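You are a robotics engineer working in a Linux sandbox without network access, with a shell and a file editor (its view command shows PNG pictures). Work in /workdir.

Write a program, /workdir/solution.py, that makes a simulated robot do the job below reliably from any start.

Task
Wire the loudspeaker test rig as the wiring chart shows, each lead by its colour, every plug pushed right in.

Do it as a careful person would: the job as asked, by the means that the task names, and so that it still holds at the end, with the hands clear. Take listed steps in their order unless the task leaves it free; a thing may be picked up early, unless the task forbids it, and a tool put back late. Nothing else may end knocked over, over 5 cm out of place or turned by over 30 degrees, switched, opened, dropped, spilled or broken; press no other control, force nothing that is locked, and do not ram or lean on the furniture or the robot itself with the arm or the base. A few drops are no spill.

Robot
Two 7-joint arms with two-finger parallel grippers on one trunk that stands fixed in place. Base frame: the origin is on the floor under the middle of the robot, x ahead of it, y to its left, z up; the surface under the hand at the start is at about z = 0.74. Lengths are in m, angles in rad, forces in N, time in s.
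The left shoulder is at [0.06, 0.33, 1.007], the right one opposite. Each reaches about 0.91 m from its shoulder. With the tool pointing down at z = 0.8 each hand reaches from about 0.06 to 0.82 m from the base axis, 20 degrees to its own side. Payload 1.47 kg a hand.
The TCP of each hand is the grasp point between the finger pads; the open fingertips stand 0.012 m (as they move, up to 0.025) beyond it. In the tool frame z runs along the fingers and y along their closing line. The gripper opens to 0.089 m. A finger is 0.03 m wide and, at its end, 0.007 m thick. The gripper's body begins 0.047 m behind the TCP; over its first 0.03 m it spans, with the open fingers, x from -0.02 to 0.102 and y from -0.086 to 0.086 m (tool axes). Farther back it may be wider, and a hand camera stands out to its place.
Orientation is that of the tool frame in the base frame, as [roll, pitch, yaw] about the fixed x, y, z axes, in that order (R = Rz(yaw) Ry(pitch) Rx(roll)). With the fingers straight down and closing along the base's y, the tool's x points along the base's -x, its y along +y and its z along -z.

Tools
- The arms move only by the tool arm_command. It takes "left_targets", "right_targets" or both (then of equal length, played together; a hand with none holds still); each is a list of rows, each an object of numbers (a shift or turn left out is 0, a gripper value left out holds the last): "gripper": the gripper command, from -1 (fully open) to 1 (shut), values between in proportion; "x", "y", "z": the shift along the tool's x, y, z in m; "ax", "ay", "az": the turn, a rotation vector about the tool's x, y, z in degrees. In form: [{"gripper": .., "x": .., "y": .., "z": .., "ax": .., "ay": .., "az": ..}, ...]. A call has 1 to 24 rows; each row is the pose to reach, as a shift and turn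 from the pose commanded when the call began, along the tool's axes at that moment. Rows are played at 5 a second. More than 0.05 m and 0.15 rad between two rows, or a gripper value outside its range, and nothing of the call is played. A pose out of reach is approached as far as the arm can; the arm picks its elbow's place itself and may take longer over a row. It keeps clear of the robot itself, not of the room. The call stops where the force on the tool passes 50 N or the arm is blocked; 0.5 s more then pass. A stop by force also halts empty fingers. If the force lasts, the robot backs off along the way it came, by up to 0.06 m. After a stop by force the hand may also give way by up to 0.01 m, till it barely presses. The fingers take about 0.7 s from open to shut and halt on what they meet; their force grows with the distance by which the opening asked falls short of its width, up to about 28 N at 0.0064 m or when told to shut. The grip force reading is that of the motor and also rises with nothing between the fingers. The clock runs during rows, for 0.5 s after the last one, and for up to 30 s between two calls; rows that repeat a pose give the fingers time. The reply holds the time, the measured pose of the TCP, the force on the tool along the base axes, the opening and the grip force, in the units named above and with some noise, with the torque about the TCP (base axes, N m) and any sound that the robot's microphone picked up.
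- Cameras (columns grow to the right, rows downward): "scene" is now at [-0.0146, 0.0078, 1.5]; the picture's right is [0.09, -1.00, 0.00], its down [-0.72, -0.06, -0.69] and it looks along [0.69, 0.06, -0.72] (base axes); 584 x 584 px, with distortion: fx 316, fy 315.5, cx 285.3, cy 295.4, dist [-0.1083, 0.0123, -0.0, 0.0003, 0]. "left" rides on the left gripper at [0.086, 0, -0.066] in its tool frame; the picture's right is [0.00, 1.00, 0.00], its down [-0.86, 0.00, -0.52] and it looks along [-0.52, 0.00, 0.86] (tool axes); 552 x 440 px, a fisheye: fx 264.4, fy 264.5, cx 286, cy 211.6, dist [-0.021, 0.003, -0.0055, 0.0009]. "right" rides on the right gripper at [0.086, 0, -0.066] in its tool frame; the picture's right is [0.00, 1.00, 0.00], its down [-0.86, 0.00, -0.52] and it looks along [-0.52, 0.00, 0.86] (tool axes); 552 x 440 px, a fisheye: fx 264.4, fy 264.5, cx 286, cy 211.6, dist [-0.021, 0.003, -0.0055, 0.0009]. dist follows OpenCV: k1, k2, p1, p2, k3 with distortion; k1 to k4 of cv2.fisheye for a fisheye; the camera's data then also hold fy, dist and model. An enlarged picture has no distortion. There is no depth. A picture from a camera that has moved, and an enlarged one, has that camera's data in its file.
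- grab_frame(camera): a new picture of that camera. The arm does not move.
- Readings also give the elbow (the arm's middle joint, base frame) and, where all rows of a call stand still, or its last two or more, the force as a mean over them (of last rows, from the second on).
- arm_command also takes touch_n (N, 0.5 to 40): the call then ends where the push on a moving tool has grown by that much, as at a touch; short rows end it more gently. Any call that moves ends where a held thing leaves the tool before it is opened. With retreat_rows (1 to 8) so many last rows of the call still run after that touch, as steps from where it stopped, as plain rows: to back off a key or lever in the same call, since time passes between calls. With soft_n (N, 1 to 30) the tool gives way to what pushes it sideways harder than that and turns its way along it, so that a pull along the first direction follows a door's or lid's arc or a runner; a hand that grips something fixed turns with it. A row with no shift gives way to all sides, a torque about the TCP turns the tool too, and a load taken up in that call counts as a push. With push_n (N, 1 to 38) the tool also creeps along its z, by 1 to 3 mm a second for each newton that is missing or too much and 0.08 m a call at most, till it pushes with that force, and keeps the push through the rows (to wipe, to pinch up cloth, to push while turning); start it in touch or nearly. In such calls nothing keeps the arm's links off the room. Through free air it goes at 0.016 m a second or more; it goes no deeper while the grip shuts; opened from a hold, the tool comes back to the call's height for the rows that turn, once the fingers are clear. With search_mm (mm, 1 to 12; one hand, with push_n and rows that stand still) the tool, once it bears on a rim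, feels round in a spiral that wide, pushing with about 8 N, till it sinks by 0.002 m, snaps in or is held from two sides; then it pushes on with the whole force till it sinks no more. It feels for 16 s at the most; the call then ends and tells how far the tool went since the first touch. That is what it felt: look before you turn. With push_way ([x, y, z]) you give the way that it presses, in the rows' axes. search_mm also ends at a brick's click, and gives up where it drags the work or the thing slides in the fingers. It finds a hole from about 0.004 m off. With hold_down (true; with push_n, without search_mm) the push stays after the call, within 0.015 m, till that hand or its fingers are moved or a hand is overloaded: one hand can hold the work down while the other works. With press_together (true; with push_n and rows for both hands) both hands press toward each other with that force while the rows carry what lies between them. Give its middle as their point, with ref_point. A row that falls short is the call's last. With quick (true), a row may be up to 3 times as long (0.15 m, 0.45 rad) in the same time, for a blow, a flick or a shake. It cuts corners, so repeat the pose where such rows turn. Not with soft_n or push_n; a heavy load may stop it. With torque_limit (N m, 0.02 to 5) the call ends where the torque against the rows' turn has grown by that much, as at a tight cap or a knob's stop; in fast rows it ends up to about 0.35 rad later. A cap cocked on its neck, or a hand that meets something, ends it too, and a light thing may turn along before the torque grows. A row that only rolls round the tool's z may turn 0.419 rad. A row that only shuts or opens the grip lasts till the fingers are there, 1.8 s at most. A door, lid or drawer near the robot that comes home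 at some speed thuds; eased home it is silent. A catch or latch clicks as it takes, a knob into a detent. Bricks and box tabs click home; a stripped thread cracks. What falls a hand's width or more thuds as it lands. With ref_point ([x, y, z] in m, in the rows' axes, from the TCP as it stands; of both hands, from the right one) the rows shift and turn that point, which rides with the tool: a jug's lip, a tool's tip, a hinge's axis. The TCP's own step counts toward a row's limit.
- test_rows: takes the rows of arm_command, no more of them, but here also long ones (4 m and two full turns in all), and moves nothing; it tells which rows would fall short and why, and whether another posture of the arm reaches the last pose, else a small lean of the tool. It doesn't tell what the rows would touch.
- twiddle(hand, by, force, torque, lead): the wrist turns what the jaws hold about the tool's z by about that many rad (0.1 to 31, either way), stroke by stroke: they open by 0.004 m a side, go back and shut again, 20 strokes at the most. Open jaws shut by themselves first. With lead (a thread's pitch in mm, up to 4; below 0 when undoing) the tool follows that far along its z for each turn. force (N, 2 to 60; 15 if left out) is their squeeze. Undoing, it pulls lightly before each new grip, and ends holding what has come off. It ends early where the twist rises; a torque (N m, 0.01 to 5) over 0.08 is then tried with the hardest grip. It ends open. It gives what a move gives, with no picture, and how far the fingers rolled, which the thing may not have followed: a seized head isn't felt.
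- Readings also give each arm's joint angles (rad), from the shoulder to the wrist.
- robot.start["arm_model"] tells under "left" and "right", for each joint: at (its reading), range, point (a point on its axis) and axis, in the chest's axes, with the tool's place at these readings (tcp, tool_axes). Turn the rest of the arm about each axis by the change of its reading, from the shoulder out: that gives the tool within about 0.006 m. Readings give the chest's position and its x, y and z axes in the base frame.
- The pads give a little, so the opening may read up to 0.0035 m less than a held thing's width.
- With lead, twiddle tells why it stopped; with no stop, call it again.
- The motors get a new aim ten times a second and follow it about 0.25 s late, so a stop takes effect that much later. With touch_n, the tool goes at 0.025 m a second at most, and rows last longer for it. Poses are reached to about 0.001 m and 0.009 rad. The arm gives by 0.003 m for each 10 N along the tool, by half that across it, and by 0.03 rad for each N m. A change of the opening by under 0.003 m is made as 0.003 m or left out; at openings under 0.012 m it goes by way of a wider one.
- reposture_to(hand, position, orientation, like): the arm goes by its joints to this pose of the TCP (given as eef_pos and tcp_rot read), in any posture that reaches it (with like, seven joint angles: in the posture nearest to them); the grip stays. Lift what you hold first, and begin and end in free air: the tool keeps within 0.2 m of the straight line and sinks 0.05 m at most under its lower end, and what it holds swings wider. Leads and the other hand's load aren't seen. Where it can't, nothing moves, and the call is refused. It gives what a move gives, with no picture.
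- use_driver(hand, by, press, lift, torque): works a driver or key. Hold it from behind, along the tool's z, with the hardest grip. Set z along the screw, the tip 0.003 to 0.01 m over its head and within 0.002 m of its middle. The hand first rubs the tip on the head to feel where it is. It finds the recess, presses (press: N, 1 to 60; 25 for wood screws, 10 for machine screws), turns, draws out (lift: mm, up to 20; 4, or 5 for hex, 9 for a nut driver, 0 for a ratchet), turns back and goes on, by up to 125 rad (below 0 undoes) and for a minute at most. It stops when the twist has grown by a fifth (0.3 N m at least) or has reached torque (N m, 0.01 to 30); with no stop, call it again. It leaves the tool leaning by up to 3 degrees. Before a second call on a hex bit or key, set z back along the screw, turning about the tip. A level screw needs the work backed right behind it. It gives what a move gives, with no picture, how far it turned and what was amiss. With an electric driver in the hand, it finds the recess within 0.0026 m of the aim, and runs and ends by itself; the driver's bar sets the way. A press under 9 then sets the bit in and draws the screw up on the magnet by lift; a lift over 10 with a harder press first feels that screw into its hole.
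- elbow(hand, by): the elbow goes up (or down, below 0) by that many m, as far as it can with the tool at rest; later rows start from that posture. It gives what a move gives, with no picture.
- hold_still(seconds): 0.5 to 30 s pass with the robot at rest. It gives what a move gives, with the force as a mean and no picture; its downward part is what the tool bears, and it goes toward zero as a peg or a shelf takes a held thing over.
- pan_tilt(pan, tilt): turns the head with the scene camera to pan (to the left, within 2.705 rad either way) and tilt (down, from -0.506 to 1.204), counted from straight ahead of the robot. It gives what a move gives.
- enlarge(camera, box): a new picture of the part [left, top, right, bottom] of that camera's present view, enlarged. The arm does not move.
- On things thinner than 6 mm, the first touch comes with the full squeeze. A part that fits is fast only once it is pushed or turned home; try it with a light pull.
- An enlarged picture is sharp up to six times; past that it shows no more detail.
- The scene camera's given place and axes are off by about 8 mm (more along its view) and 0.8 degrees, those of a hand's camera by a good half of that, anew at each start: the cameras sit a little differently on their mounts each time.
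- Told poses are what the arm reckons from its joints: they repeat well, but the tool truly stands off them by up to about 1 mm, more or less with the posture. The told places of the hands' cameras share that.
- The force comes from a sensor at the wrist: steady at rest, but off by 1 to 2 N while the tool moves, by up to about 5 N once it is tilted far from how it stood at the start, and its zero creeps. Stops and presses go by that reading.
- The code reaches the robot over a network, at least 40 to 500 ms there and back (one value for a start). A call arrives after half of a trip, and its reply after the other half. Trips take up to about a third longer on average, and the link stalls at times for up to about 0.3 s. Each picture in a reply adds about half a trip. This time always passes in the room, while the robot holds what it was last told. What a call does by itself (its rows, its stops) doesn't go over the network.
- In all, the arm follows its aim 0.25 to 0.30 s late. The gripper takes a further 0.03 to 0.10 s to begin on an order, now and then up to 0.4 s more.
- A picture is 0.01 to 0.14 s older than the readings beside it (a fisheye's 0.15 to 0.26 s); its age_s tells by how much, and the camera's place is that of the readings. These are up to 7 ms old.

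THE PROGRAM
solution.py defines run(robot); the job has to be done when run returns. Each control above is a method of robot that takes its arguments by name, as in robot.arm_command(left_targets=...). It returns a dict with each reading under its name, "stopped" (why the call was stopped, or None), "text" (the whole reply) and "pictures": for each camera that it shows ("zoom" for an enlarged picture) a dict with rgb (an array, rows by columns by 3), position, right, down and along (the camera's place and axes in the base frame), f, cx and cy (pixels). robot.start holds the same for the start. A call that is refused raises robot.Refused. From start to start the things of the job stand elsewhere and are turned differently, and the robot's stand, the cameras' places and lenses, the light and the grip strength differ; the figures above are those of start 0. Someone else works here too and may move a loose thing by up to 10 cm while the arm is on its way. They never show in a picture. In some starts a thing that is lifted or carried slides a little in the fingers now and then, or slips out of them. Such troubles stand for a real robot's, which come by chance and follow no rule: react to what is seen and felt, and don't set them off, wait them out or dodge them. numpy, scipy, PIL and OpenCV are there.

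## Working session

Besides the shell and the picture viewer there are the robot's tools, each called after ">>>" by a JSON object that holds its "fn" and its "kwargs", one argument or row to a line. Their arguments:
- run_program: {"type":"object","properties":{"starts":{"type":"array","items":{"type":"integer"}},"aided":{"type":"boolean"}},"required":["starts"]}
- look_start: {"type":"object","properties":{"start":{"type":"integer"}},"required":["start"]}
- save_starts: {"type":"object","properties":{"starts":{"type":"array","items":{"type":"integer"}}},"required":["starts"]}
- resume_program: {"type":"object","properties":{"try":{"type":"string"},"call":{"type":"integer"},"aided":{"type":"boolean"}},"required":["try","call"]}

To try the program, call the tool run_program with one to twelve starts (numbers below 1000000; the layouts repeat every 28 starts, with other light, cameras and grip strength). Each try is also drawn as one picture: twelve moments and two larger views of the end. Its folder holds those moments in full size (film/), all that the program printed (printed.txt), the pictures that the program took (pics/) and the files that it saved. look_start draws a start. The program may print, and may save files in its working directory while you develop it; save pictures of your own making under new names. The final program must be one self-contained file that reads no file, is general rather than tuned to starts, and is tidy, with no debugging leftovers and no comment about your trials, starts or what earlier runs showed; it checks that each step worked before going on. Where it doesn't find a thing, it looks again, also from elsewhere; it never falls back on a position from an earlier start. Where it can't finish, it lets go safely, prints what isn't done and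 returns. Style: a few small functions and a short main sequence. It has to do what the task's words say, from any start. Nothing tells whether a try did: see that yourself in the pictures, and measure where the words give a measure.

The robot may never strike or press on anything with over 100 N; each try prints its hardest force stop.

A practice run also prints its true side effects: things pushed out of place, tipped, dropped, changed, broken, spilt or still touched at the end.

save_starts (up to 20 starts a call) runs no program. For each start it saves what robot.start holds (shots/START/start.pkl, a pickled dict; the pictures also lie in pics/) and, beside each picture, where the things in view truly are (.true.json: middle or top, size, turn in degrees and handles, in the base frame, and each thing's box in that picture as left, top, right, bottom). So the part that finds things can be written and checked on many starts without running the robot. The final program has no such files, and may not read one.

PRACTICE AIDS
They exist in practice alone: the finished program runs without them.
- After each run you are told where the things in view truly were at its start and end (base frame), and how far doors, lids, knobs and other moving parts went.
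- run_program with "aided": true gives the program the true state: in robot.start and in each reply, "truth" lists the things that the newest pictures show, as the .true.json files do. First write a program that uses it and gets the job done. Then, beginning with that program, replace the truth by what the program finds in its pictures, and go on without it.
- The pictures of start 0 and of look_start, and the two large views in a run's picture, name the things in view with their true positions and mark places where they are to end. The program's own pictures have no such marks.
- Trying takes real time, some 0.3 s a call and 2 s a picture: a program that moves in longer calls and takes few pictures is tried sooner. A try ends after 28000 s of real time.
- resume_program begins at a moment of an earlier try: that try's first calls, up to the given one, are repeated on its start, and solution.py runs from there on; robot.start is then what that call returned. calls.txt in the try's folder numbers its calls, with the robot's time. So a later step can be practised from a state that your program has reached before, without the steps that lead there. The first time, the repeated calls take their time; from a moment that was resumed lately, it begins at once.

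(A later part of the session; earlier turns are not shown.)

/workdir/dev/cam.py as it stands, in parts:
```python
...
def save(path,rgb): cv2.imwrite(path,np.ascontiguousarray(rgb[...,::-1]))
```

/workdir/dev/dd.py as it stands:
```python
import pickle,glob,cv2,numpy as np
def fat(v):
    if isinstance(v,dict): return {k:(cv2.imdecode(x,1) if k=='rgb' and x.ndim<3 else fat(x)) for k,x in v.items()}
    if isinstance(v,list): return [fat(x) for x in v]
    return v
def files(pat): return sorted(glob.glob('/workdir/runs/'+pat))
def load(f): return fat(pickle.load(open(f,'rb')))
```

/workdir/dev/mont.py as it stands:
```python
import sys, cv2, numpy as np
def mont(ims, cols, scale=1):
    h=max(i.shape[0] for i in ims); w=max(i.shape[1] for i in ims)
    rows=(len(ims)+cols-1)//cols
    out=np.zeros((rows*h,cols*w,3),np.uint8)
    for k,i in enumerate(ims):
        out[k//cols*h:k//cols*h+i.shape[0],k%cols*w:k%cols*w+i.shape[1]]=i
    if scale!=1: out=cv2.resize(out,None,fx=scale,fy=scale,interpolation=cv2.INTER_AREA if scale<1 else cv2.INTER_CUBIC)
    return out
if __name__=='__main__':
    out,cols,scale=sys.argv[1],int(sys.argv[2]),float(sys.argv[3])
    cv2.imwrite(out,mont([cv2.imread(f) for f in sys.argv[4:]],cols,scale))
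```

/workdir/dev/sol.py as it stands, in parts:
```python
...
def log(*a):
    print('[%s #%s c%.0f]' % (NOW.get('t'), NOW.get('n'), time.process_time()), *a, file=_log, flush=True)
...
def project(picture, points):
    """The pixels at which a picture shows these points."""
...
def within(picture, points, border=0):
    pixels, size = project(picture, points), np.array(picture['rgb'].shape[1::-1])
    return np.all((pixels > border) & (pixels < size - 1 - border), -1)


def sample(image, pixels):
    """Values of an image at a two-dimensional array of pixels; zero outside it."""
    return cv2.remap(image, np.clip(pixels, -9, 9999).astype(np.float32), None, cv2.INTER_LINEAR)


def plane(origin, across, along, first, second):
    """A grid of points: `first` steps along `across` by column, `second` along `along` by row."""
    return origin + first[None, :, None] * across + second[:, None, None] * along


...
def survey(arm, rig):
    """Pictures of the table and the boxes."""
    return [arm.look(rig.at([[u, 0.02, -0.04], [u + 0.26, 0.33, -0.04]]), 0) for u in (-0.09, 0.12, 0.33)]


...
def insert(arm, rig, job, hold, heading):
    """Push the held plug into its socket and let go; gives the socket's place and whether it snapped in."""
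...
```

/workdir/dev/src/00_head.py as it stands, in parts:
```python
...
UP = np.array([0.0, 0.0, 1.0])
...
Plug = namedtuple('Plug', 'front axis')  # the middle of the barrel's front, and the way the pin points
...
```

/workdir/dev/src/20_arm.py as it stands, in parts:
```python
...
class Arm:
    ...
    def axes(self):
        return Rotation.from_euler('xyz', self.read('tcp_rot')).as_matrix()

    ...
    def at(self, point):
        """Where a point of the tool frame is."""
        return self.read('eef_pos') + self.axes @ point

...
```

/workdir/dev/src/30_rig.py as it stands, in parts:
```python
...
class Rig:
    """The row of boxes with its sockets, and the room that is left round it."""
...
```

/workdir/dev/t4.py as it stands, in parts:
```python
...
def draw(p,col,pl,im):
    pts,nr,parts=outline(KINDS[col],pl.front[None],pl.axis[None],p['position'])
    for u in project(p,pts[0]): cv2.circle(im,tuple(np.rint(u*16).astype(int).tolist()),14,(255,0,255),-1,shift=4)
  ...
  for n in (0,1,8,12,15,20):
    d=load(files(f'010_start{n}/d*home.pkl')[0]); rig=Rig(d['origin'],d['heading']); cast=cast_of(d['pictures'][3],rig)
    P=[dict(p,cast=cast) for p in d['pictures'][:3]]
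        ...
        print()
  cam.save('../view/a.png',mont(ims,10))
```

>>> {"fn": "run_program", "kwargs": {
  "starts": [3,5,10,1,8,15]
}}

```text
start 3: the program ran to its end; ended at 660 s after 502 calls; force stops 0; side effects: none; picture: runs/017_start3/film.png
truly, at the start (base frame, m): green lead middle [0.47, 0.12, 0.743]; green plug middle [0.277, 0.117, 0.746], turned -92.0 degrees; green plug middle [0.663, 0.125, 0.746], turned 93.0 degrees; white lead middle [0.521, 0.155, 0.743]; white plug middle [0.328, 0.147, 0.746], turned -90.0 degrees; white plug middle [0.714, 0.164, 0.746], turned 95.0 degrees; red lead middle [0.547, 0.195, 0.743]; red plug middle [0.346, 0.195, 0.747], turned -93.0 degrees; red plug middle [0.748, 0.195, 0.747], turned 92.0 degrees; yellow lead middle [0.523, 0.225, 0.743]; yellow plug middle [0.33, 0.225, 0.746], turned 102.0 degrees; blue lead middle [0.547, 0.255, 0.743]; blue plug middle [0.346, 0.255, 0.747], turned -94.0 degrees; blue plug middle [0.748, 0.255, 0.747], turned 93.0 degrees; purple lead middle [0.527, 0.286, 0.743]; purple plug middle [0.334, 0.286, 0.746], turned 102.0 degrees
truly, at the end (base frame, m): green lead middle [0.432, -0.017, 0.815]; green plug middle [0.528, 0.017, 0.798], turned -109.0 degrees; green plug middle [0.33, 0.017, 0.799], turned -34.0 degrees; white lead middle [0.395, 0.011, 0.824]; white plug middle [0.395, 0.017, 0.798], turned -107.0 degrees; white plug middle [0.296, 0.017, 0.799], turned 115.0 degrees; red lead middle [0.655, 0.01, 0.82]; red plug middle [0.763, 0.017, 0.791], turned -120.0 degrees; yellow lead middle [0.564, 0.016, 0.822]; yellow plug middle [0.43, 0.017, 0.798], turned -103.0 degrees; blue lead middle [0.674, -0.011, 0.892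]; blue plug middle [0.596, 0.017, 0.794], turned -70.0 degrees; purple lead middle [0.566, 0.021, 0.84]; purple plug middle [0.562, 0.017, 0.798], turned -104.0 degrees; purple plug middle [0.463, 0.017, 0.798], turned 102.0 degrees; wiring chart middle [0.508, 0.418, 0.873], turned -1.0 degrees

start 5: the program ran to its end; ended at 863 s after 514 calls; force stops 0; side effects: none; picture: runs/017_start5/film.png
truly, at the start (base frame, m): green lead middle [0.608, 0.081, 0.743]; green plug middle [0.415, 0.077, 0.746], turned -91.0 degrees; green plug middle [0.801, 0.086, 0.746], turned 93.0 degrees; white lead middle [0.475, 0.107, 0.743]; white plug middle [0.282, 0.1, 0.746], turned -90.0 degrees; white plug middle [0.668, 0.116, 0.746], turned 92.0 degrees; red lead middle [0.584, 0.143, 0.743]; red plug middle [0.383, 0.144, 0.747], turned -94.0 degrees; red plug middle [0.785, 0.142, 0.747], turned 92.0 degrees; yellow lead middle [0.523, 0.175, 0.743]; yellow plug middle [0.33, 0.175, 0.746], turned 102.0 degrees; yellow plug middle [0.716, 0.175, 0.746], turned 96.0 degrees; blue lead middle [0.547, 0.205, 0.743]; blue plug middle [0.346, 0.205, 0.747], turned -94.0 degrees; blue plug middle [0.748, 0.205, 0.747], turned 93.0 degrees; purple lead middle [0.523, 0.235, 0.743]
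truly, at the end (base frame, m): green lead middle [0.424, -0.072, 0.872]; green plug middle [0.528, -0.033, 0.799], turned 149.0 degrees; green plug middle [0.33, -0.033, 0.798], turned 68.0 degrees; white lead middle [0.398, -0.04, 0.838]; white plug middle [0.395, -0.033, 0.8], turned -105.0 degrees; white plug middle [0.296, -0.033, 0.799], turned 103.0 degrees; red lead middle [0.656, -0.039, 0.837]; red plug middle [0.763, -0.033, 0.79], turned -117.0 degrees; red plug middle [0.63, -0.033, 0.79], turned 109.0 degrees; yellow lead middle [0.567, -0.032, 0.818]; yellow plug middle [0.43, -0.033, 0.798], turned -101.0 degrees; yellow plug middle [0.695, -0.033, 0.798], turned 105.0 degrees; blue lead middle [0.675, -0.052, 0.896]; blue plug middle [0.596, -0.033, 0.793], turned -76.0 degrees; blue plug middle [0.729, -0.033, 0.79], turned 111.0 degrees; purple lead middle [0.561, -0.022, 0.826]

start 10: the program ran to its end; ended at 675 s after 497 calls; force stops 0; side effects: none; picture: runs/017_start10/film.png
truly, at the start (base frame, m): green lead middle [0.525, 0.181, 0.743]; green plug middle [0.332, 0.186, 0.746], turned -94.0 degrees; green plug middle [0.718, 0.177, 0.746], turned 91.0 degrees; white lead middle [0.523, 0.215, 0.743]; white plug middle [0.33, 0.215, 0.746], turned -93.0 degrees; white plug middle [0.716, 0.216, 0.746], turned 92.0 degrees; red lead middle [0.547, 0.245, 0.743]; red plug middle [0.346, 0.245, 0.747], turned -93.0 degrees; red plug middle [0.748, 0.246, 0.747], turned 92.0 degrees; yellow lead middle [0.523, 0.275, 0.743]; yellow plug middle [0.33, 0.275, 0.746], turned 102.0 degrees; yellow plug middle [0.716, 0.275, 0.746], turned 96.0 degrees; blue lead middle [0.547, 0.305, 0.743]; blue plug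 middle [0.346, 0.305, 0.747], turned -94.0 degrees; blue plug middle [0.748, 0.305, 0.747], turned 93.0 degrees; purple lead middle [0.543, 0.339, 0.743]
truly, at the end (base frame, m): green lead middle [0.455, 0.071, 0.838]; green plug middle [0.528, 0.067, 0.799], turned -106.0 degrees; green plug middle [0.33, 0.067, 0.799], turned 129.0 degrees; white lead middle [0.394, 0.062, 0.823]; white plug middle [0.395, 0.067, 0.798], turned -104.0 degrees; white plug middle [0.296, 0.067, 0.801], turned 122.0 degrees; red lead middle [0.655, 0.06, 0.817]; red plug middle [0.763, 0.067, 0.79], turned -127.0 degrees; red plug middle [0.63, 0.067, 0.79], turned 104.0 degrees; yellow lead middle [0.555, 0.063, 0.83]; yellow plug middle [0.429, 0.068, 0.801], turned -102.0 degrees; yellow plug middle [0.695, 0.067, 0.798], turned 48.0 degrees; blue lead middle [0.676, 0.044, 0.894]; blue plug middle [0.596, 0.068, 0.793], turned -73.0 degrees; blue plug middle [0.729, 0.067, 0.79], turned 109.0 degrees; purple lead middle [0.565, 0.066, 0.852]

start 1: the program ran to its end; ended at 698 s after 474 calls; force stops 0; side effects: none; picture: runs/017_start1/film.png
truly, at the start (base frame, m): green lead middle [0.476, 0.083, 0.743]; green plug middle [0.284, 0.085, 0.746], turned -93.0 degrees; green plug middle [0.67, 0.083, 0.746], turned 92.0 degrees; white lead middle [0.551, 0.112, 0.743]; white plug middle [0.358, 0.115, 0.746], turned -94.0 degrees; white plug middle [0.744, 0.11, 0.746], turned 91.0 degrees; red lead middle [0.547, 0.145, 0.743]; red plug middle [0.346, 0.145, 0.747], turned -93.0 degrees; red plug middle [0.748, 0.146, 0.747], turned 92.0 degrees; yellow lead middle [0.523, 0.175, 0.743]; yellow plug middle [0.33, 0.175, 0.746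], turned 102.0 degrees; yellow plug middle [0.716, 0.175, 0.746], turned 96.0 degrees; blue lead middle [0.554, 0.213, 0.743]; blue plug middle [0.353, 0.217, 0.747], turned -94.0 degrees; blue plug middle [0.755, 0.21, 0.747], turned 92.0 degrees; purple lead middle [0.456, 0.231, 0.743]
truly, at the end (base frame, m): green lead middle [0.434, -0.065, 0.811]; green plug middle [0.528, -0.033, 0.798], turned -106.0 degrees; green plug middle [0.33, -0.033, 0.798], turned -37.0 degrees; white lead middle [0.398, -0.032, 0.825]; white plug middle [0.395, -0.033, 0.799], turned -104.0 degrees; white plug middle [0.296, -0.033, 0.798], turned 130.0 degrees; red lead middle [0.654, -0.04, 0.822]; red plug middle [0.763, -0.033, 0.791], turned -122.0 degrees; red plug middle [0.63, -0.033, 0.79], turned 108.0 degrees; yellow lead middle [0.563, -0.061, 0.851]; yellow plug middle [0.429, -0.033, 0.799], turned -104.0 degrees; yellow plug middle [0.695, -0.033, 0.798], turned 104.0 degrees; blue lead middle [0.673, -0.053, 0.894]; blue plug middle [0.596, -0.033, 0.79], turned -79.0 degrees; blue plug middle [0.729, -0.032, 0.79], turned 116.0 degrees; purple lead middle [0.463, -0.034, 0.846]

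start 8: the program ran to its end; ended at 690 s after 433 calls; force stops 0; side effects: none; picture: runs/017_start8/film.png
truly, at the start (base frame, m): green lead middle [0.473, 0.072, 0.743]; green plug middle [0.28, 0.062, 0.746], turned -90.0 degrees; green plug middle [0.665, 0.083, 0.746], turned 95.0 degrees; white lead middle [0.523, 0.114, 0.743]; white plug middle [0.33, 0.114, 0.746], turned 90.0 degrees; white plug middle [0.716, 0.115, 0.746], turned -91.0 degrees; red lead middle [0.538, 0.148, 0.743]; red plug middle [0.337, 0.15, 0.747], turned -92.0 degrees; red plug middle [0.739, 0.146, 0.747], turned 91.0 degrees; yellow lead middle [0.461, 0.186, 0.744]; yellow plug middle [0.268, 0.192, 0.746], turned 89.0 degrees; yellow plug middle [0.653, 0.173, 0.746], turned -94.0 degrees; blue lead middle [0.553, 0.185, 0.743]; blue plug middle [0.367, 0.12, 0.751], turned -114.0 degrees; blue plug middle [0.751, 0.19, 0.747], turned 89.0 degrees; purple lead middle [0.455, 0.224, 0.743]
truly, at the end (base frame, m): green lead middle [0.433, -0.064, 0.812]; green plug middle [0.528, -0.033, 0.799], turned -106.0 degrees; green plug middle [0.33, -0.033, 0.799], turned -33.0 degrees; white lead middle [0.395, -0.039, 0.824]; white plug middle [0.395, -0.033, 0.798], turned -95.0 degrees; white plug middle [0.296, -0.033, 0.798], turned 118.0 degrees; red lead middle [0.655, -0.027, 0.814]; red plug middle [0.763, -0.033, 0.79], turned -101.0 degrees; red plug middle [0.63, -0.033, 0.79], turned 101.0 degrees; yellow lead middle [0.56, -0.049, 0.867]; yellow plug middle [0.429, -0.033, 0.798], turned -178.0 degrees; yellow plug middle [0.695, -0.033, 0.799], turned 114.0 degrees; blue lead middle [0.531, 0.02, 0.805]; blue plug middle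 [0.554, -0.022, 0.793], turned -125.0 degrees; blue plug middle [0.596, -0.033, 0.79], turned 75.0 degrees; purple lead middle [0.466, -0.037, 0.84]

start 15: the program ran to its end; ended at 677 s after 463 calls; force stops 0; side effects: none; picture: runs/017_start15/film.png
truly, at the start (base frame, m): green lead middle [0.595, 0.253, 0.743]; green plug middle [0.402, 0.243, 0.746], turned -85.0 degrees; white lead middle [0.506, 0.232, 0.743]; white plug middle [0.315, 0.217, 0.746], turned 97.0 degrees; white plug middle [0.691, 0.277, 0.746], turned -58.0 degrees; red lead middle [0.56, 0.286, 0.743]; red plug middle [0.359, 0.279, 0.747], turned -93.0 degrees; red plug middle [0.761, 0.293, 0.747], turned 95.0 degrees; yellow lead middle [0.523, 0.325, 0.743]; yellow plug middle [0.33, 0.325, 0.746], turned 102.0 degrees; yellow plug middle [0.716, 0.325, 0.746], turned 95.0 degrees; blue lead middle [0.547, 0.355, 0.743]; blue plug middle [0.346, 0.355, 0.747], turned -94.0 degrees; blue plug middle [0.748, 0.355, 0.747], turned 93.0 degrees; purple lead middle [0.523, 0.385, 0.743]; purple plug middle [0.33, 0.385, 0.746], turned 102.0 degrees
truly, at the end (base frame, m): green lead middle [0.435, 0.117, 0.821]; green plug middle [0.33, 0.117, 0.799], turned -89.0 degrees; white lead middle [0.398, 0.119, 0.82]; white plug middle [0.395, 0.117, 0.799], turned -95.0 degrees; white plug middle [0.296, 0.117, 0.8], turned 95.0 degrees; red lead middle [0.657, 0.111, 0.82]; red plug middle [0.763, 0.117, 0.791], turned -126.0 degrees; red plug middle [0.63, 0.117, 0.791], turned 105.0 degrees; yellow lead middle [0.562, 0.09, 0.856]; yellow plug middle [0.429, 0.117, 0.798], turned -100.0 degrees; yellow plug middle [0.694, 0.117, 0.804],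 turned 108.0 degrees; blue lead middle [0.705, 0.117, 0.83]; blue plug middle [0.596, 0.117, 0.791], turned -74.0 degrees; blue plug middle [0.729, 0.117, 0.791], turned 118.0 degrees; purple lead middle [0.566, 0.118, 0.843]; purple plug middle [0.562, 0.117, 0.799], turned -103.0 degrees
```

```bash
cd /workdir; cat > dev/sum.py <<'E'
import sys,re,glob
for f in sorted(glob.glob('/workdir/runs/'+sys.argv[1]+'/log.txt')):
    print('==',f.split('/')[-2]); line=''
    for l in open(f):
        m=re.match(r'\[(\S+) #(\d+) c\d+\]\s*(.*)',l)
        if not m: continue
        t,n,s=m.groups(); w=s.replace('[ ','[').split(); g=lambda x:re.sub(r'\s+',' ',x).replace('[ ','[').replace(' ]',']')
        if s.startswith('>>'): print(line); line=f'#{n} '+g(s[3:]).replace('.','').replace('socket ','s')
        elif s.startswith('located'): line+=' L'+w[1]+' h'+w[w.index('head')+1]+' d'+w[w.index('dip')+1]
        elif s.startswith('way heading'): line+=' H'+w[2]
        elif s.startswith('down') and abs(float(w[3]))>1: line+=' DOWN'+w[3]
        elif s.startswith('aim'): line+=' | a'+w[1]+' l'+w[w.index('lean')+1]+' r'+w[w.index('ring')+1]
        elif s.startswith('enter'): line+=' e'+w[2]+'/'+w[4]
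        elif s.startswith('pushed'): line+=' P'+w[1][0]+w[2]+'/'+g(s).split()[-1].strip(']')
        elif s.startswith('standing'): line+=' S'+w[2]+'/'+w[3]
        elif s.startswith('shoulder'): line+=' SH'+w[1][0]+w[3]+'/'+g(s).split()[-1].strip(']')
        elif s.startswith('TROUBLE') or s.startswith('END') or s.startswith('NOTE'): line+=f' #{n} '+s[:90]
        elif s.startswith('!') and 'as much as' not in s and 'snap' not in s: line+=f' #{n}'+s[13:110]
        elif s.startswith('move') and (float(w[-1])>0.8 or float(w[-3])>0.25): line+=f' #{n}(near {w[-1]} dq {w[-3]})'
    print(line)
E
python3 dev/sum.py '017_start[35]'; python3 dev/sum.py '017_start1[05]'; python3 dev/sum.py '017_start8'
```

```text
== 017_start3

#28 green [-31 99] s5 L0.68 h-179 d0 H-15 | a0.77 l12.0 r0.96 e4.0/9.5 PT-4.0/18.2 S-1.2/0.61
#64 green [381 103] s1 L0.66 h2 d0 H-30 | a0.74 l12.0 r0.97 e2.4/9.1 PT-0.5/14.6 S-0.2/0.58
#96 white [19 126] s2 L0.69 h-178 d2 H-15 | a0.71 l12.1 r0.85 e3.7/7.9 PT-2.8/18.1 S0.2/0.63
#132 white [346 130] s0 L0.65 h16 d0 H-30 | a0.75 l12.4 r0.97 e3.1/8.5 PT-0.8/10.1 S1.2/0.72
#164 red [457 177] s8 L0.69 h0 d0 H0 | a0.84 l11.6 r0.96 e6.0/9.3 PT-0.2/8.8 S0.6/0.75
#202 red [119 161] s11 L0.67 h134 d0 H15 | a0.76 l12.3 r0.93 e6.8/8.8 PT-0.4/13.1 S-0.2/0.77
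#241 yellow [21 207] s3 L0.73 h180 d-1 H-15 | a0.75 l12.1 r0.87 e4.0/8.5 PF-4.9/20.8 S2.8/0.77 SHT2.2/24.4 S-0.2/0.72
#287 yellow [337 171] s9 L0.66 h32 d-2 H15 | a0.79 l11.7 r0.76 e2.5/9.6 PT-2.7/18.6 S-0.8/0.75
#323 blue [43 239] s7 L0.68 h180 d-1 H15 | a0.85 l11.5 r0.82 e4.3/7.1 PF-4.9/24.4 S2.4/0.57 SHF0.3/38.6 S2.2/0.52 SHF0.2/36.4 S3.4/0.51
#400 blue [416 219] s10 L0.7 h102 d0 H15 | a0.74 l11.6 r0.91 e6.2/8.1 PT-1.4/9.9 S-0.6/0.68
#437 purple [25 269] s6 L0.66 h-180 d0 H-15 | a0.76 l12.4 r0.35 e4.2/10.2 PT-5.4/19.2 S-0.6/0.73
#473 purple [366 231] s4 L0.58 h97 d1 H-15 | a0.72 l12.5 r0.88 e3.0/7.2 PT-1.0/13.7 S-0.8/0.71 #502 END [0, 1, 2, 3, 4, 5, 6, 7, 8, 9, 10, 11]
== 017_start5
 #2(near 1.9 dq 0.0)
#26 green [517 117] s1 L0.66 h1 d0 H-30 | a0.77 l11.9 r0.95 e5.8/8.6 PT-3.1/13.5 S-1.4/0.58
#61 green [53 110] s5 L0.68 h165 d14 H-15 | a0.74 l10.0 r0.97 e6.4/8.4 PT-6.0/16.4 S-0.4/0.73
#97 white [-25 131] s2 L0.69 h-178 d2 H-15 | a0.67 l12.4 r0.87 e4.3/9.0 PT-0.6/10.3 S1.6/0.64
#130 white [326 140] s0 L0.66 h23 d0 H-30 | a0.69 l12.1 r0.95 e3.8/10.0 PT-1.8/11.8 S-1.2/0.66
#162 red [495 175] s8 L0.68 h0 d0 H15 | a0.78 l11.4 r0.55 e5.0/8.7 PT-3.0/11.4 S-0.6/0.75
#202 red [141 165] s11 L0.65 h121 d0 H15 | a0.77 l11.3 r0.86 e3.5/10.1 PT-2.0/12.2 S-0.6/0.72
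#242 yellow [19 207] s3 L0.72 h-180 d0 H-15 | a0.72 l12.2 r0.89 e4.8/9.4 PT-2.9/16.3 S-1.4/0.76
#276 yellow [339 171] s9 L0.66 h34 d0 H15 | a0.77 l11.7 r0.79 e3.6/7.6 PT-3.5/16.3 S-1.4/0.74
#311 blue [45 237] s7 L0.68 h180 d0 H15 | a0.85 l11.6 r0.59 e5.6/8.8 PF-5.9/24.8 S2.4/0.64 SHF0.5/39.1 S2.4/0.69 SHF0.2/39.4 S2.2/0.65
#391 blue [416 219] s10 L0.7 h102 d-1 H15 | a0.75 l11.6 r0.76 e5.0/8.6 PT-3.2/13.8 S-0.8/0.72
#431 purple [23 265] s6 L0.66 h180 d0 H-15 | a0.77 l12.6 r0.57 e4.4/9.0 PF-4.0/21.6 S2.0/0.69 SHT-2.0/35.1 S-0.4/0.61
#483 purple [402 247] s4 L0.64 h82 d0 H-15 | a0.74 l12.3 r0.93 e5.8/7.5 PT-2.7/16.4 S-1.6/0.55 #514 END [0, 1, 2, 3, 4, 5, 6, 7, 8, 9, 10, 11]
== 017_start10

#27 green [23 119] s5 L0.68 h179 d0 H-15 | a0.77 l12.3 r0.96 e3.7/7.7 PT-2.3/16.7 S0.6/0.63
#62 green [453 133] s1 L0.62 h32 d4 H-30 | a0.7 l16.5 r0.94 e4.2/9.5 PT-2.0/11. S0.8/0.75
#94 white [23 147] s2 L0.7 h180 d2 H-15 | a0.73 l12.4 r0.89 e4.7/8.8 PT-1.5/12.4 S0.0/0.69
#127 white [346 130] s0 L0.65 h15 d1 H-15 | a0.71 l12.2 r0.95 e4.4/9.5 PT-0.2/11.4 S2.8/0.71
#159 red [457 177] s8 L0.64 h0 d1 H15 | a0.79 l10.5 r0.56 e7.7/7.7 PT-4.5/18.5 S-0.4/0.71
#201 red [95 167] s11 L0.68 h128 d7 H15 | a0.78 l11.5 r0.82 e6.0/8.0 PT-1.1/11.6 S-0.8/0.58
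#239 yellow [21 207] s3 L0.72 h180 d0 H-15 | a0.69 l12.5 r0.62 e3.6/7.6 PF-3.2/31.7 S1.6/0.67 SHF0.5/39.9 S1.2/0.78
#288 yellow [347 169] s9 L0.66 h27 d-1 H15 | a0.74 l12.3 r0.79 e4.0/8.8 PT-1.8/15.8 S-0.2/0.57
#323 blue [45 237] s7 L0.67 h180 d0 H15 | a0.83 l11.1 r0.75 e2.2/8.1 PF-3.2/22.7 S2.4/0.62 SHT0.4/37.6 S2.2/0.75
#379 blue [416 219] s10 L0.68 h101 d0 H15 | a0.75 l11.9 r0.81 e6.8/10.0 PT-1.1/10.7 S1.0/0.58
#417 purple [41 273] s6 L0.65 h179 d0 #421 TROUBLE the left arm has no clear way
#426 purple [41 273] s4 L0.61 h179 d-1 #430 TROUBLE the left arm has no clear way
#435 purple [43 273] s6 L0.65 h179 d0 H-15 | a0.73 l12.1 r0.95 e1.1/8.5 PT-1.3/12.8 S0.0/0.64
#468 purple [380 227] s4 L0.64 h88 d0 H-15 | a0.67 l13.0 r0.91 e4.1/7.6 PT-0.6/12.6 S-1.4/0.69 #497 END [0, 1, 2, 3, 4, 5, 6, 7, 8, 9, 10, 11]
== 017_start15

#26 white [5 96] s2 L0.7 h-174 d3 H-15 | a0.68 l13.3 r0.84 e3.2/8.2 PT1.5/9.9 S1.2/0.75
#57 white [338 150] s0 L0.7 h26 d10 H-30 | a0.69 l12.7 r0.89 e0.8/6.9 PT3.4/10.3 S2.2/0.73
#85 green [507 143] s5 L0.62 h3 d0 H-15 | a0.77 l12.4 r0.97 e4.6/8.5 PT0.1/10.6 S1.4/0.7
#117 green [41 144] s1 L0.68 h166 d0 H-30 DOWN1.6 | a0.77 l12.9 r0.93 e1.4/8.3 PT-0.5/15.7 S1.2/0.69
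#153 red [471 175] s8 L0.68 h2 d0 H15 | a0.79 l9.9 r0.5 e6.5/10.6 PT-4.0/11.1 S-0.6/0.71
#192 red [97 167] s11 L0.69 h128 d7 H15 | a0.69 l11.8 r0.92 e7.9/7.9 PT0.3/11.5 S1.6/0.59
#229 yellow [21 207] s3 L0.74 h180 d1 H-15 | a0.77 l13.1 r0.4 e-0.9/6.4 PT3.5/10.1 S0.0/0.74
#258 yellow [339 171] s9 L0.68 h33 d1 H15 | a0.78 l12.6 r0.68 e0.7/5.4 #278 {'stopped': 'stopped in row 2 (left hand): the held thing left the tool; the commanded pose is n #279 TROUBLE the left hand was stopped
#285 blue [45 237] s7 L0.69 h180 d0 H15 | a0.82 l11.4 r0.86 e3.9/11.9 PT-2.4/15.9 S0.4/0.7
#324 blue [414 219] s10 L0.69 h100 d0 H15 | a0.78 l11.9 r0.83 e6.4/8.4 PF-6.7/24.7 S1.6/0.68 SHT2.7/14.5 S-0.4/0.74
#379 purple [21 267] s6 L0.67 h180 d0 H-15 | a0.77 l12.5 r0.96 e2.1/8.4 PT-2.1/18.3 S1.2/0.63
#413 purple [362 231] s4 L0.68 h94 d0 H-15 | a0.77 l12.5 r0.4 e4.0/8.5 PT-0.0/13.4 S1.0/0.7 #445 TROUBLE no plug was found within reach #448 TROUBLE no plug was found within reach #451 TROUBLE no plug was found within reach #454 TROUBLE no plug was found within reach #457 TROUBLE no plug was found within reach #460 TROUBLE no plug was found within reach #463 TROUBLE no plug was found within reach #463 END [0, 1, 2, 3, 4, 5, 6, 7, 8, 10, 11]
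== 017_start8

#26 green [-27 92] s5 L0.71 h-177 d0 H-15 | a0.79 l13.0 r0.97 e2.1/8.0 PT1.3/15.1 S0.6/0.5
#59 green [379 112] s1 L0.65 h6 d-1 H-30 | a0.78 l12.5 r0.96 e2.3/7.1 PT0.7/10.5 S0.4/0.77
#91 white [19 144] s2 L0.57 h179 d3 H-15 | a0.7 l13.0 r0.94 e2.8/7.5 PT0.2/12.2 S0.4/0.72
#123 white [344 130] s0 L0.66 h17 d0 H-15 | a0.75 l13.0 r0.96 e3.3/7.8 PT0.0/12.9 S-0.8/0.7
#155 red [447 179] s8 L0.63 h0 d1 H15 | a0.84 l12.7 r0.82 e1.5/7.7 PT0.5/13.2 S-0.8/0.56
#193 red [91 181] s11 L0.64 h133 d0 H15 | a0.78 l12.7 r0.91 e1.0/7.9 PT1.0/15.1 S-0.4/0.7
#232 yellow [371 205] s9 L0.69 h3 d-1 H15 | a0.78 l12.7 r0.25 e1.2/7.9 PT0.4/14.5 S0.4/0.8
#267 yellow [139 151] s3 L0.7 h139 d5 H-15 | a0.72 l16.3 r0.87 e4.9/9.1 PT-3.0/13.5 S-1.0/0.62
#301 purple [365 253] s6 L0.64 h-1 d-1 H15 | a0.77 l12.7 r0.43 e3.3/6.2 PF6.7/36.6 S7.6/0.4
#339 blue [461 222] s7 L0.69 h-5 d0 H-15 | a0.82 l12.1 r0.75 e2.0/8.0 PT-0.0/16.6 S-0.4/0.73
#378 purple [69 197] s4 L0.63 h117 d0 H-15 | a0.74 l13.2 r0.8 e2.5/7.0 PT-0.9/16.7 S-0.8/0.58 #412 TROUBLE no plug was found within reach #415 TROUBLE no plug was found within reach #418 TROUBLE no plug was found within reach #421 TROUBLE no plug was found within reach #424 TROUBLE no plug was found within reach #427 TROUBLE no plug was found within reach #430 TROUBLE no plug was found within reach #433 TROUBLE no plug was found within reach #433 END [0, 1, 2, 3, 4, 5, 7, 8, 9, 11]
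```

```bash
cd /workdir/dev; cat > t11.py <<'E'
from t4 import *
import sys
# usage: cols scale run:tag:t0:t1 ...
ims=[]
for a in sys.argv[3:]:
    r,tag,t0,t1=a.split(':')
    for f in files(f'{r}/d*_{tag}.pkl'):
        d=load(f)
        if not float(t0)<=d['t']<=float(t1): continue
        for p in d['pictures'][-1:] if tag!='survey' else d['pictures']:
            im=np.uint8(255*(p['rgb']/255)**0.75)
            if 'seen' in d: s=d['seen']; draw(p,d['colour'],Plug(d['tcp']+d['axes']@s['front'],d['axes']@s['axis']),im)
            if 'plug' in d: draw(p,d['colour'],Plug(**d['plug']),im)
            if 'height' in d: draw(p,d['colour'],Plug(d['socket']+d['height']*UP,-UP),im)
            cv2.putText(im,r[4:]+' '+f.split('/')[-1][5:-4]+' %.0f'%d['t'],(5,25),0,0.8,(255,255,0),2); ims.append(im)
cam.save('../view/a.png',mont(ims,int(sys.argv[1]),float(sys.argv[2])))
E
cat > tt.sh <<'E'
# time of call numbers: tt.sh run n...
r=$1; shift; for n in "$@"; do grep "^$n " /workdir/runs/$r/calls.txt | awk '{printf "%s=%s ",$1,$2}'; done; echo
E
bash tt.sh 017_start3 323 400; bash tt.sh 017_start10 127 159 239 288 323 379; bash tt.sh 017_start15 258 285; bash tt.sh 017_start8 301 339 378 412
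```

```text
323=440.8 400=531.3 
127=193.4 159=239.9 239=338.2 288=402.0 323=446.7 379=517.5 
258=402.5 285=441.9 
301=496.6 339=557.3 378=614.9 412=666.3 
```

```bash
cd /workdir/dev; python3 t11.py 5 0.6 017_start3:aim:440:531 017_start3:seat:440:500 017_start10:seat:193:240 017_start10:seat:338:402 017_start10:seat:446:517 017_start15:aim:402:441 017_start8:aim:496:557 017_start8:seat:496:557; cd ..; grep -A42 "#258 .*>>" runs/017_start15/log.txt | grep -E "sight|press|enter|!" | cut -c1-120
```

```text
[425.0 #271 c50]    sight -4 [ 0.6 -0.  -0.1] [-0.1  0.6 -0.2]
[426.1 #272 c50]    sight -2 [-0.6  0.5  0.9] [ 0.4  0.2 -0.3]
[427.3 #273 c50]    sight 0 [ 0.4 -0.4  0.4] [-1.   0.6  2.5]
[428.4 #274 c50]    press 4.6 [-0.2  0.4  5.2] False
[429.6 #275 c50]    press 2.5 [-0.8  0.1  5.4] False
[430.7 #276 c50]    press 2.0 [-1.2  1.1  8.3] False
[431.9 #277 c50]    press 1.6 [-2.6  2.3 13.4] False
[431.9 #277 c50]   enter touch 0.7 depth 5.4 [-2.6  2.3 13.4]
[433.3 #278 c50]    ! arm_command {'stopped': 'stopped in row 2 (left hand): the held thing left the tool; the commanded
```

View /workdir/view/a.png

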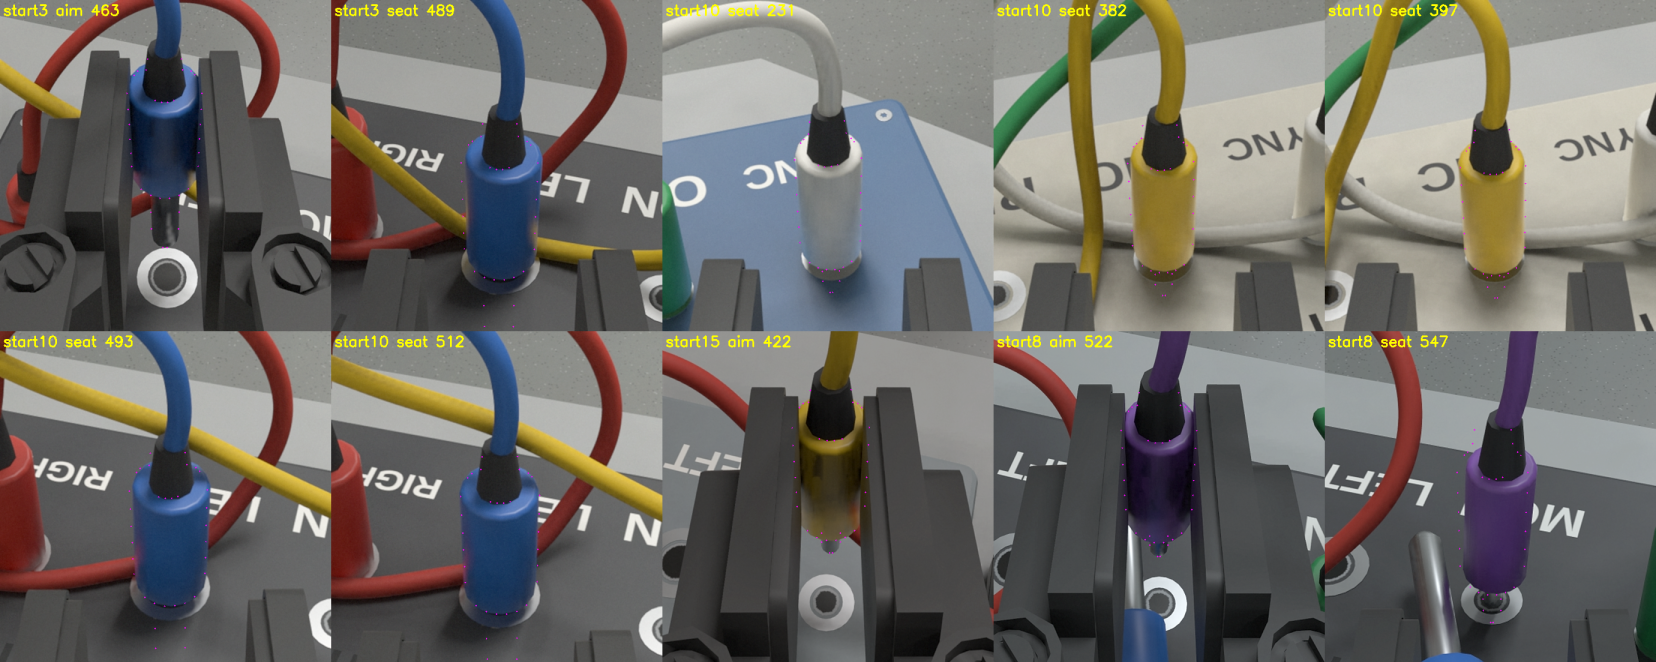

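```bash
cd /workdir/dev; cat > t12.py <<'E'
from t4 import *
import sys
# ortho of survey dumps: cols w run:index ...
ims=[]
for a in sys.argv[3:]:
  r,ks=a.split(':')
  for k in ks.split(','):
    d=load(files(f'{r}/d*survey.pkl')[int(k)]); rig=Rig(d['origin'],d['heading'])
    g=plane(rig.at([0,0,float(sys.argv[2])]),*rig.axes.T[:2],np.arange(-.09,.59,.0011),np.arange(.33,-.11,-.0011))
    im=np.zeros(g.shape,np.uint8)
    for p in d['pictures'][::2]+d['pictures'][1:2]:
        m=within(p,g,2); im[m]=sample(p['rgb'],project(p,g))[m]
    im=np.uint8(255*(im/255)**0.75)
    cv2.putText(im,r[4:]+' %s t%.0f'%(k,d['t']),(5,25),0,.8,(255,255,0),2); ims.append(im)
cam.save('../view/a.png',mont(ims,int(sys.argv[1])))
E
python3 t12.py 3 0 017_start3:2,4,8 017_start15:2,4,12 017_start8:2,7,8
```

```text
(no output)
```

View /workdir/view/a.png

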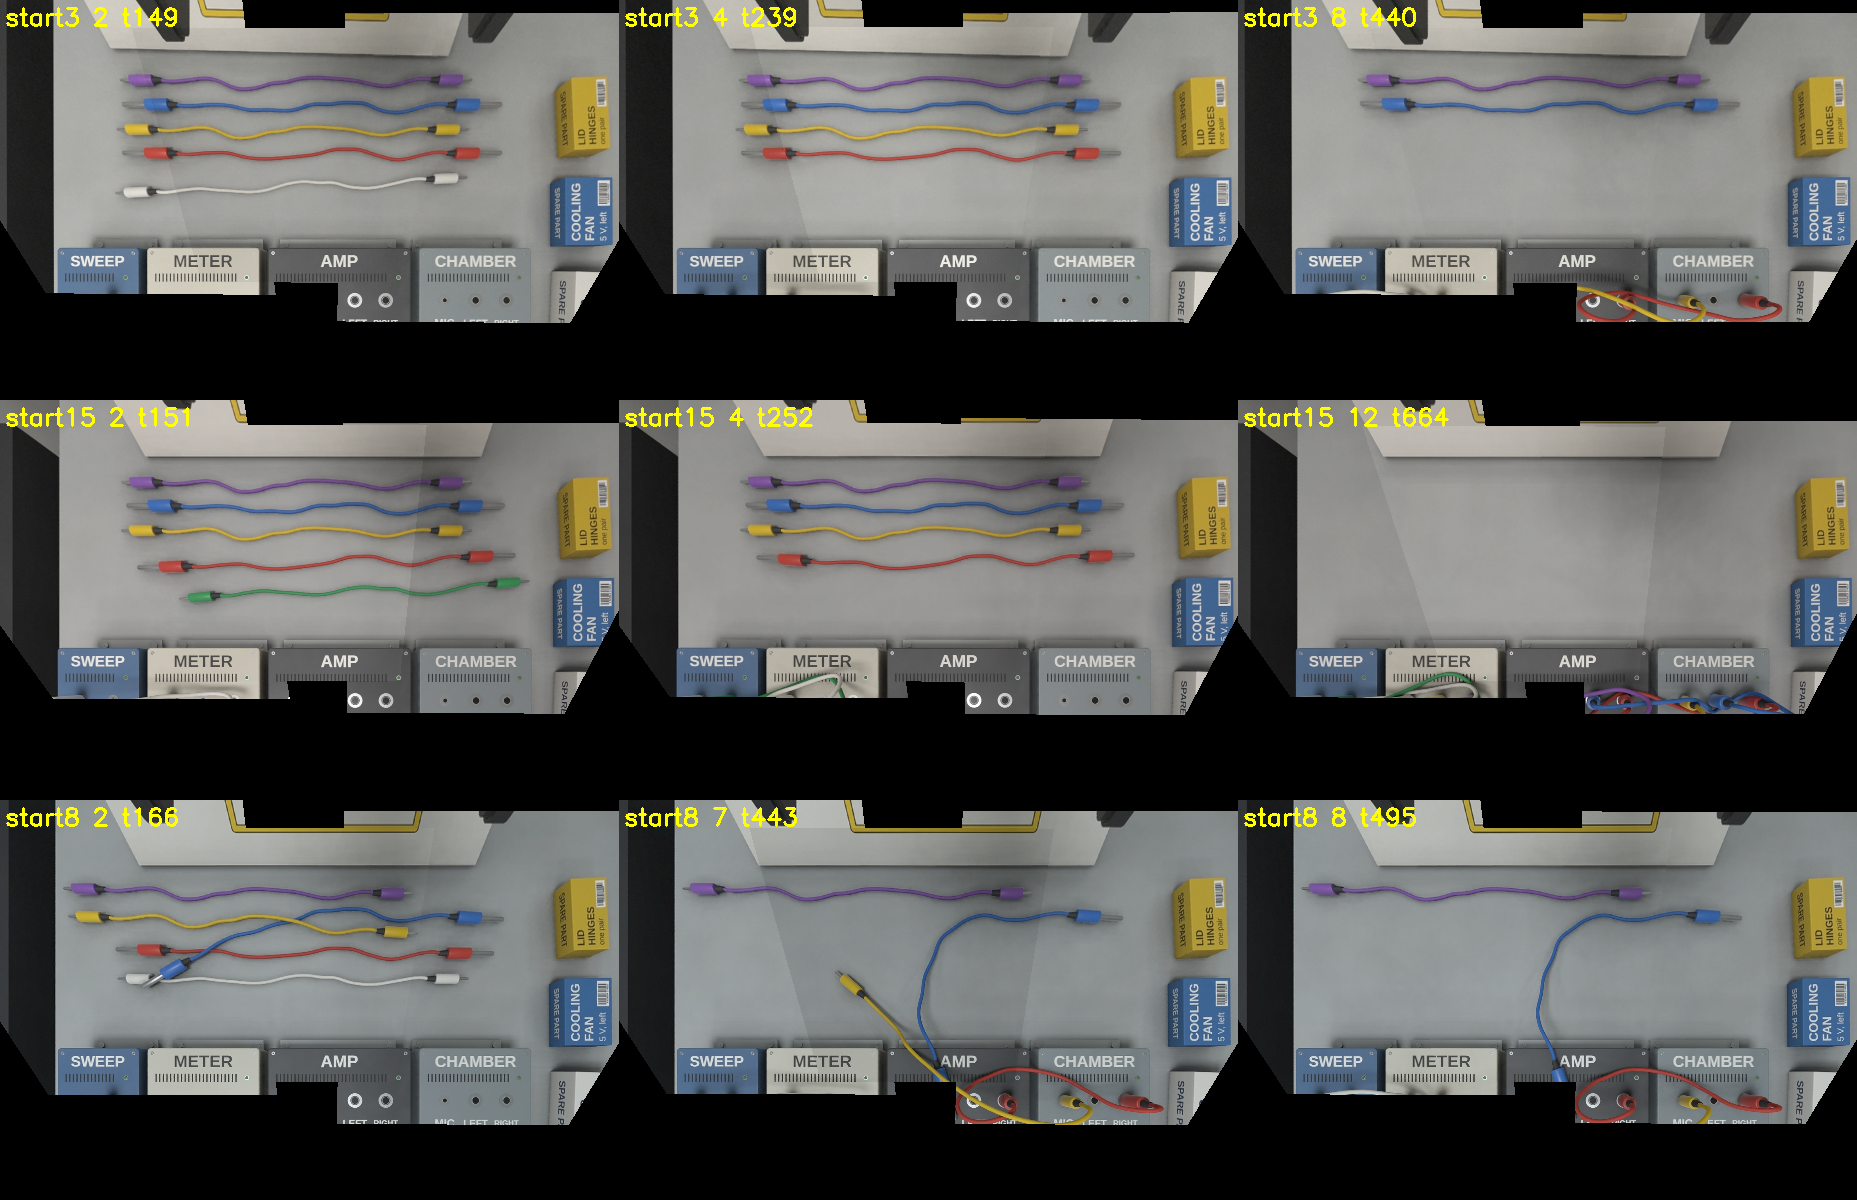

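```bash
cd /workdir; ls runs/017_start3/film | tr '\n' ' '; python3 - <<'E'
import cv2,glob,sys
sys.path.insert(0,'dev')
from mont import mont
ims=[]
for n in (3,5,10,15,1,8):
    f=sorted(glob.glob(f'runs/017_start{n}/film/*scene*'))[-1]; im=cv2.imread(f); print(f,im.shape)
    h,w=im.shape[:2]; ims.append(cv2.resize(im[int(.22*h):int(.68*h),int(.42*w):int(.72*w)],None,fx=3*584/h,fy=3*584/h,interpolation=cv2.INTER_CUBIC))
cv2.imwrite('view/a.png',mont(ims,3))
E
```

```text
00_0s.png 01_25s.png 02_71s.png 03_92s.png 04_120s.png 05_149s.png 06_218s.png 07_273s.png 08_343s.png 09_423s.png 10_580s.png 11_660s.png Traceback (most recent call last):
  File "<stdin>", line 6, in <module>
IndexError: list index out of range
```

```bash
cd /workdir; ls; ls dev dev/src; wc -l dev/src/*.py
```

```text
dev
pics
runs
shots
solution.py
start0
view
dev:
ba0.py
base.py
build.py
cam.py
dd.py
devhead.py
e1.py
e2.py
e3.py
e4.py
e5.py
e6.py
e7.py
kin.py
mont.py
o.py
reach.py
rigs.pkl
sol.py
src
sum.py
t1.py
t10.py
t11.py
t12.py
t2.py
t3.py
t4.py
t5.py
t6.py
t7.py
t8.py
t9.py
t_chart0.py
t_job.py
t_plan.py
t_rig.py
tri.py
tt.sh

dev/src:
00_head.py
10_geometry.py
20_arm.py
30_rig.py
40_survey.py
50_plugs.py
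60_choose.py
70_work.py
   52 dev/src/00_head.py
  101 dev/src/10_geometry.py
  162 dev/src/20_arm.py
  109 dev/src/30_rig.py
  164 dev/src/40_survey.py
  153 dev/src/50_plugs.py
   85 dev/src/60_choose.py
  204 dev/src/70_work.py
 1030 total
```

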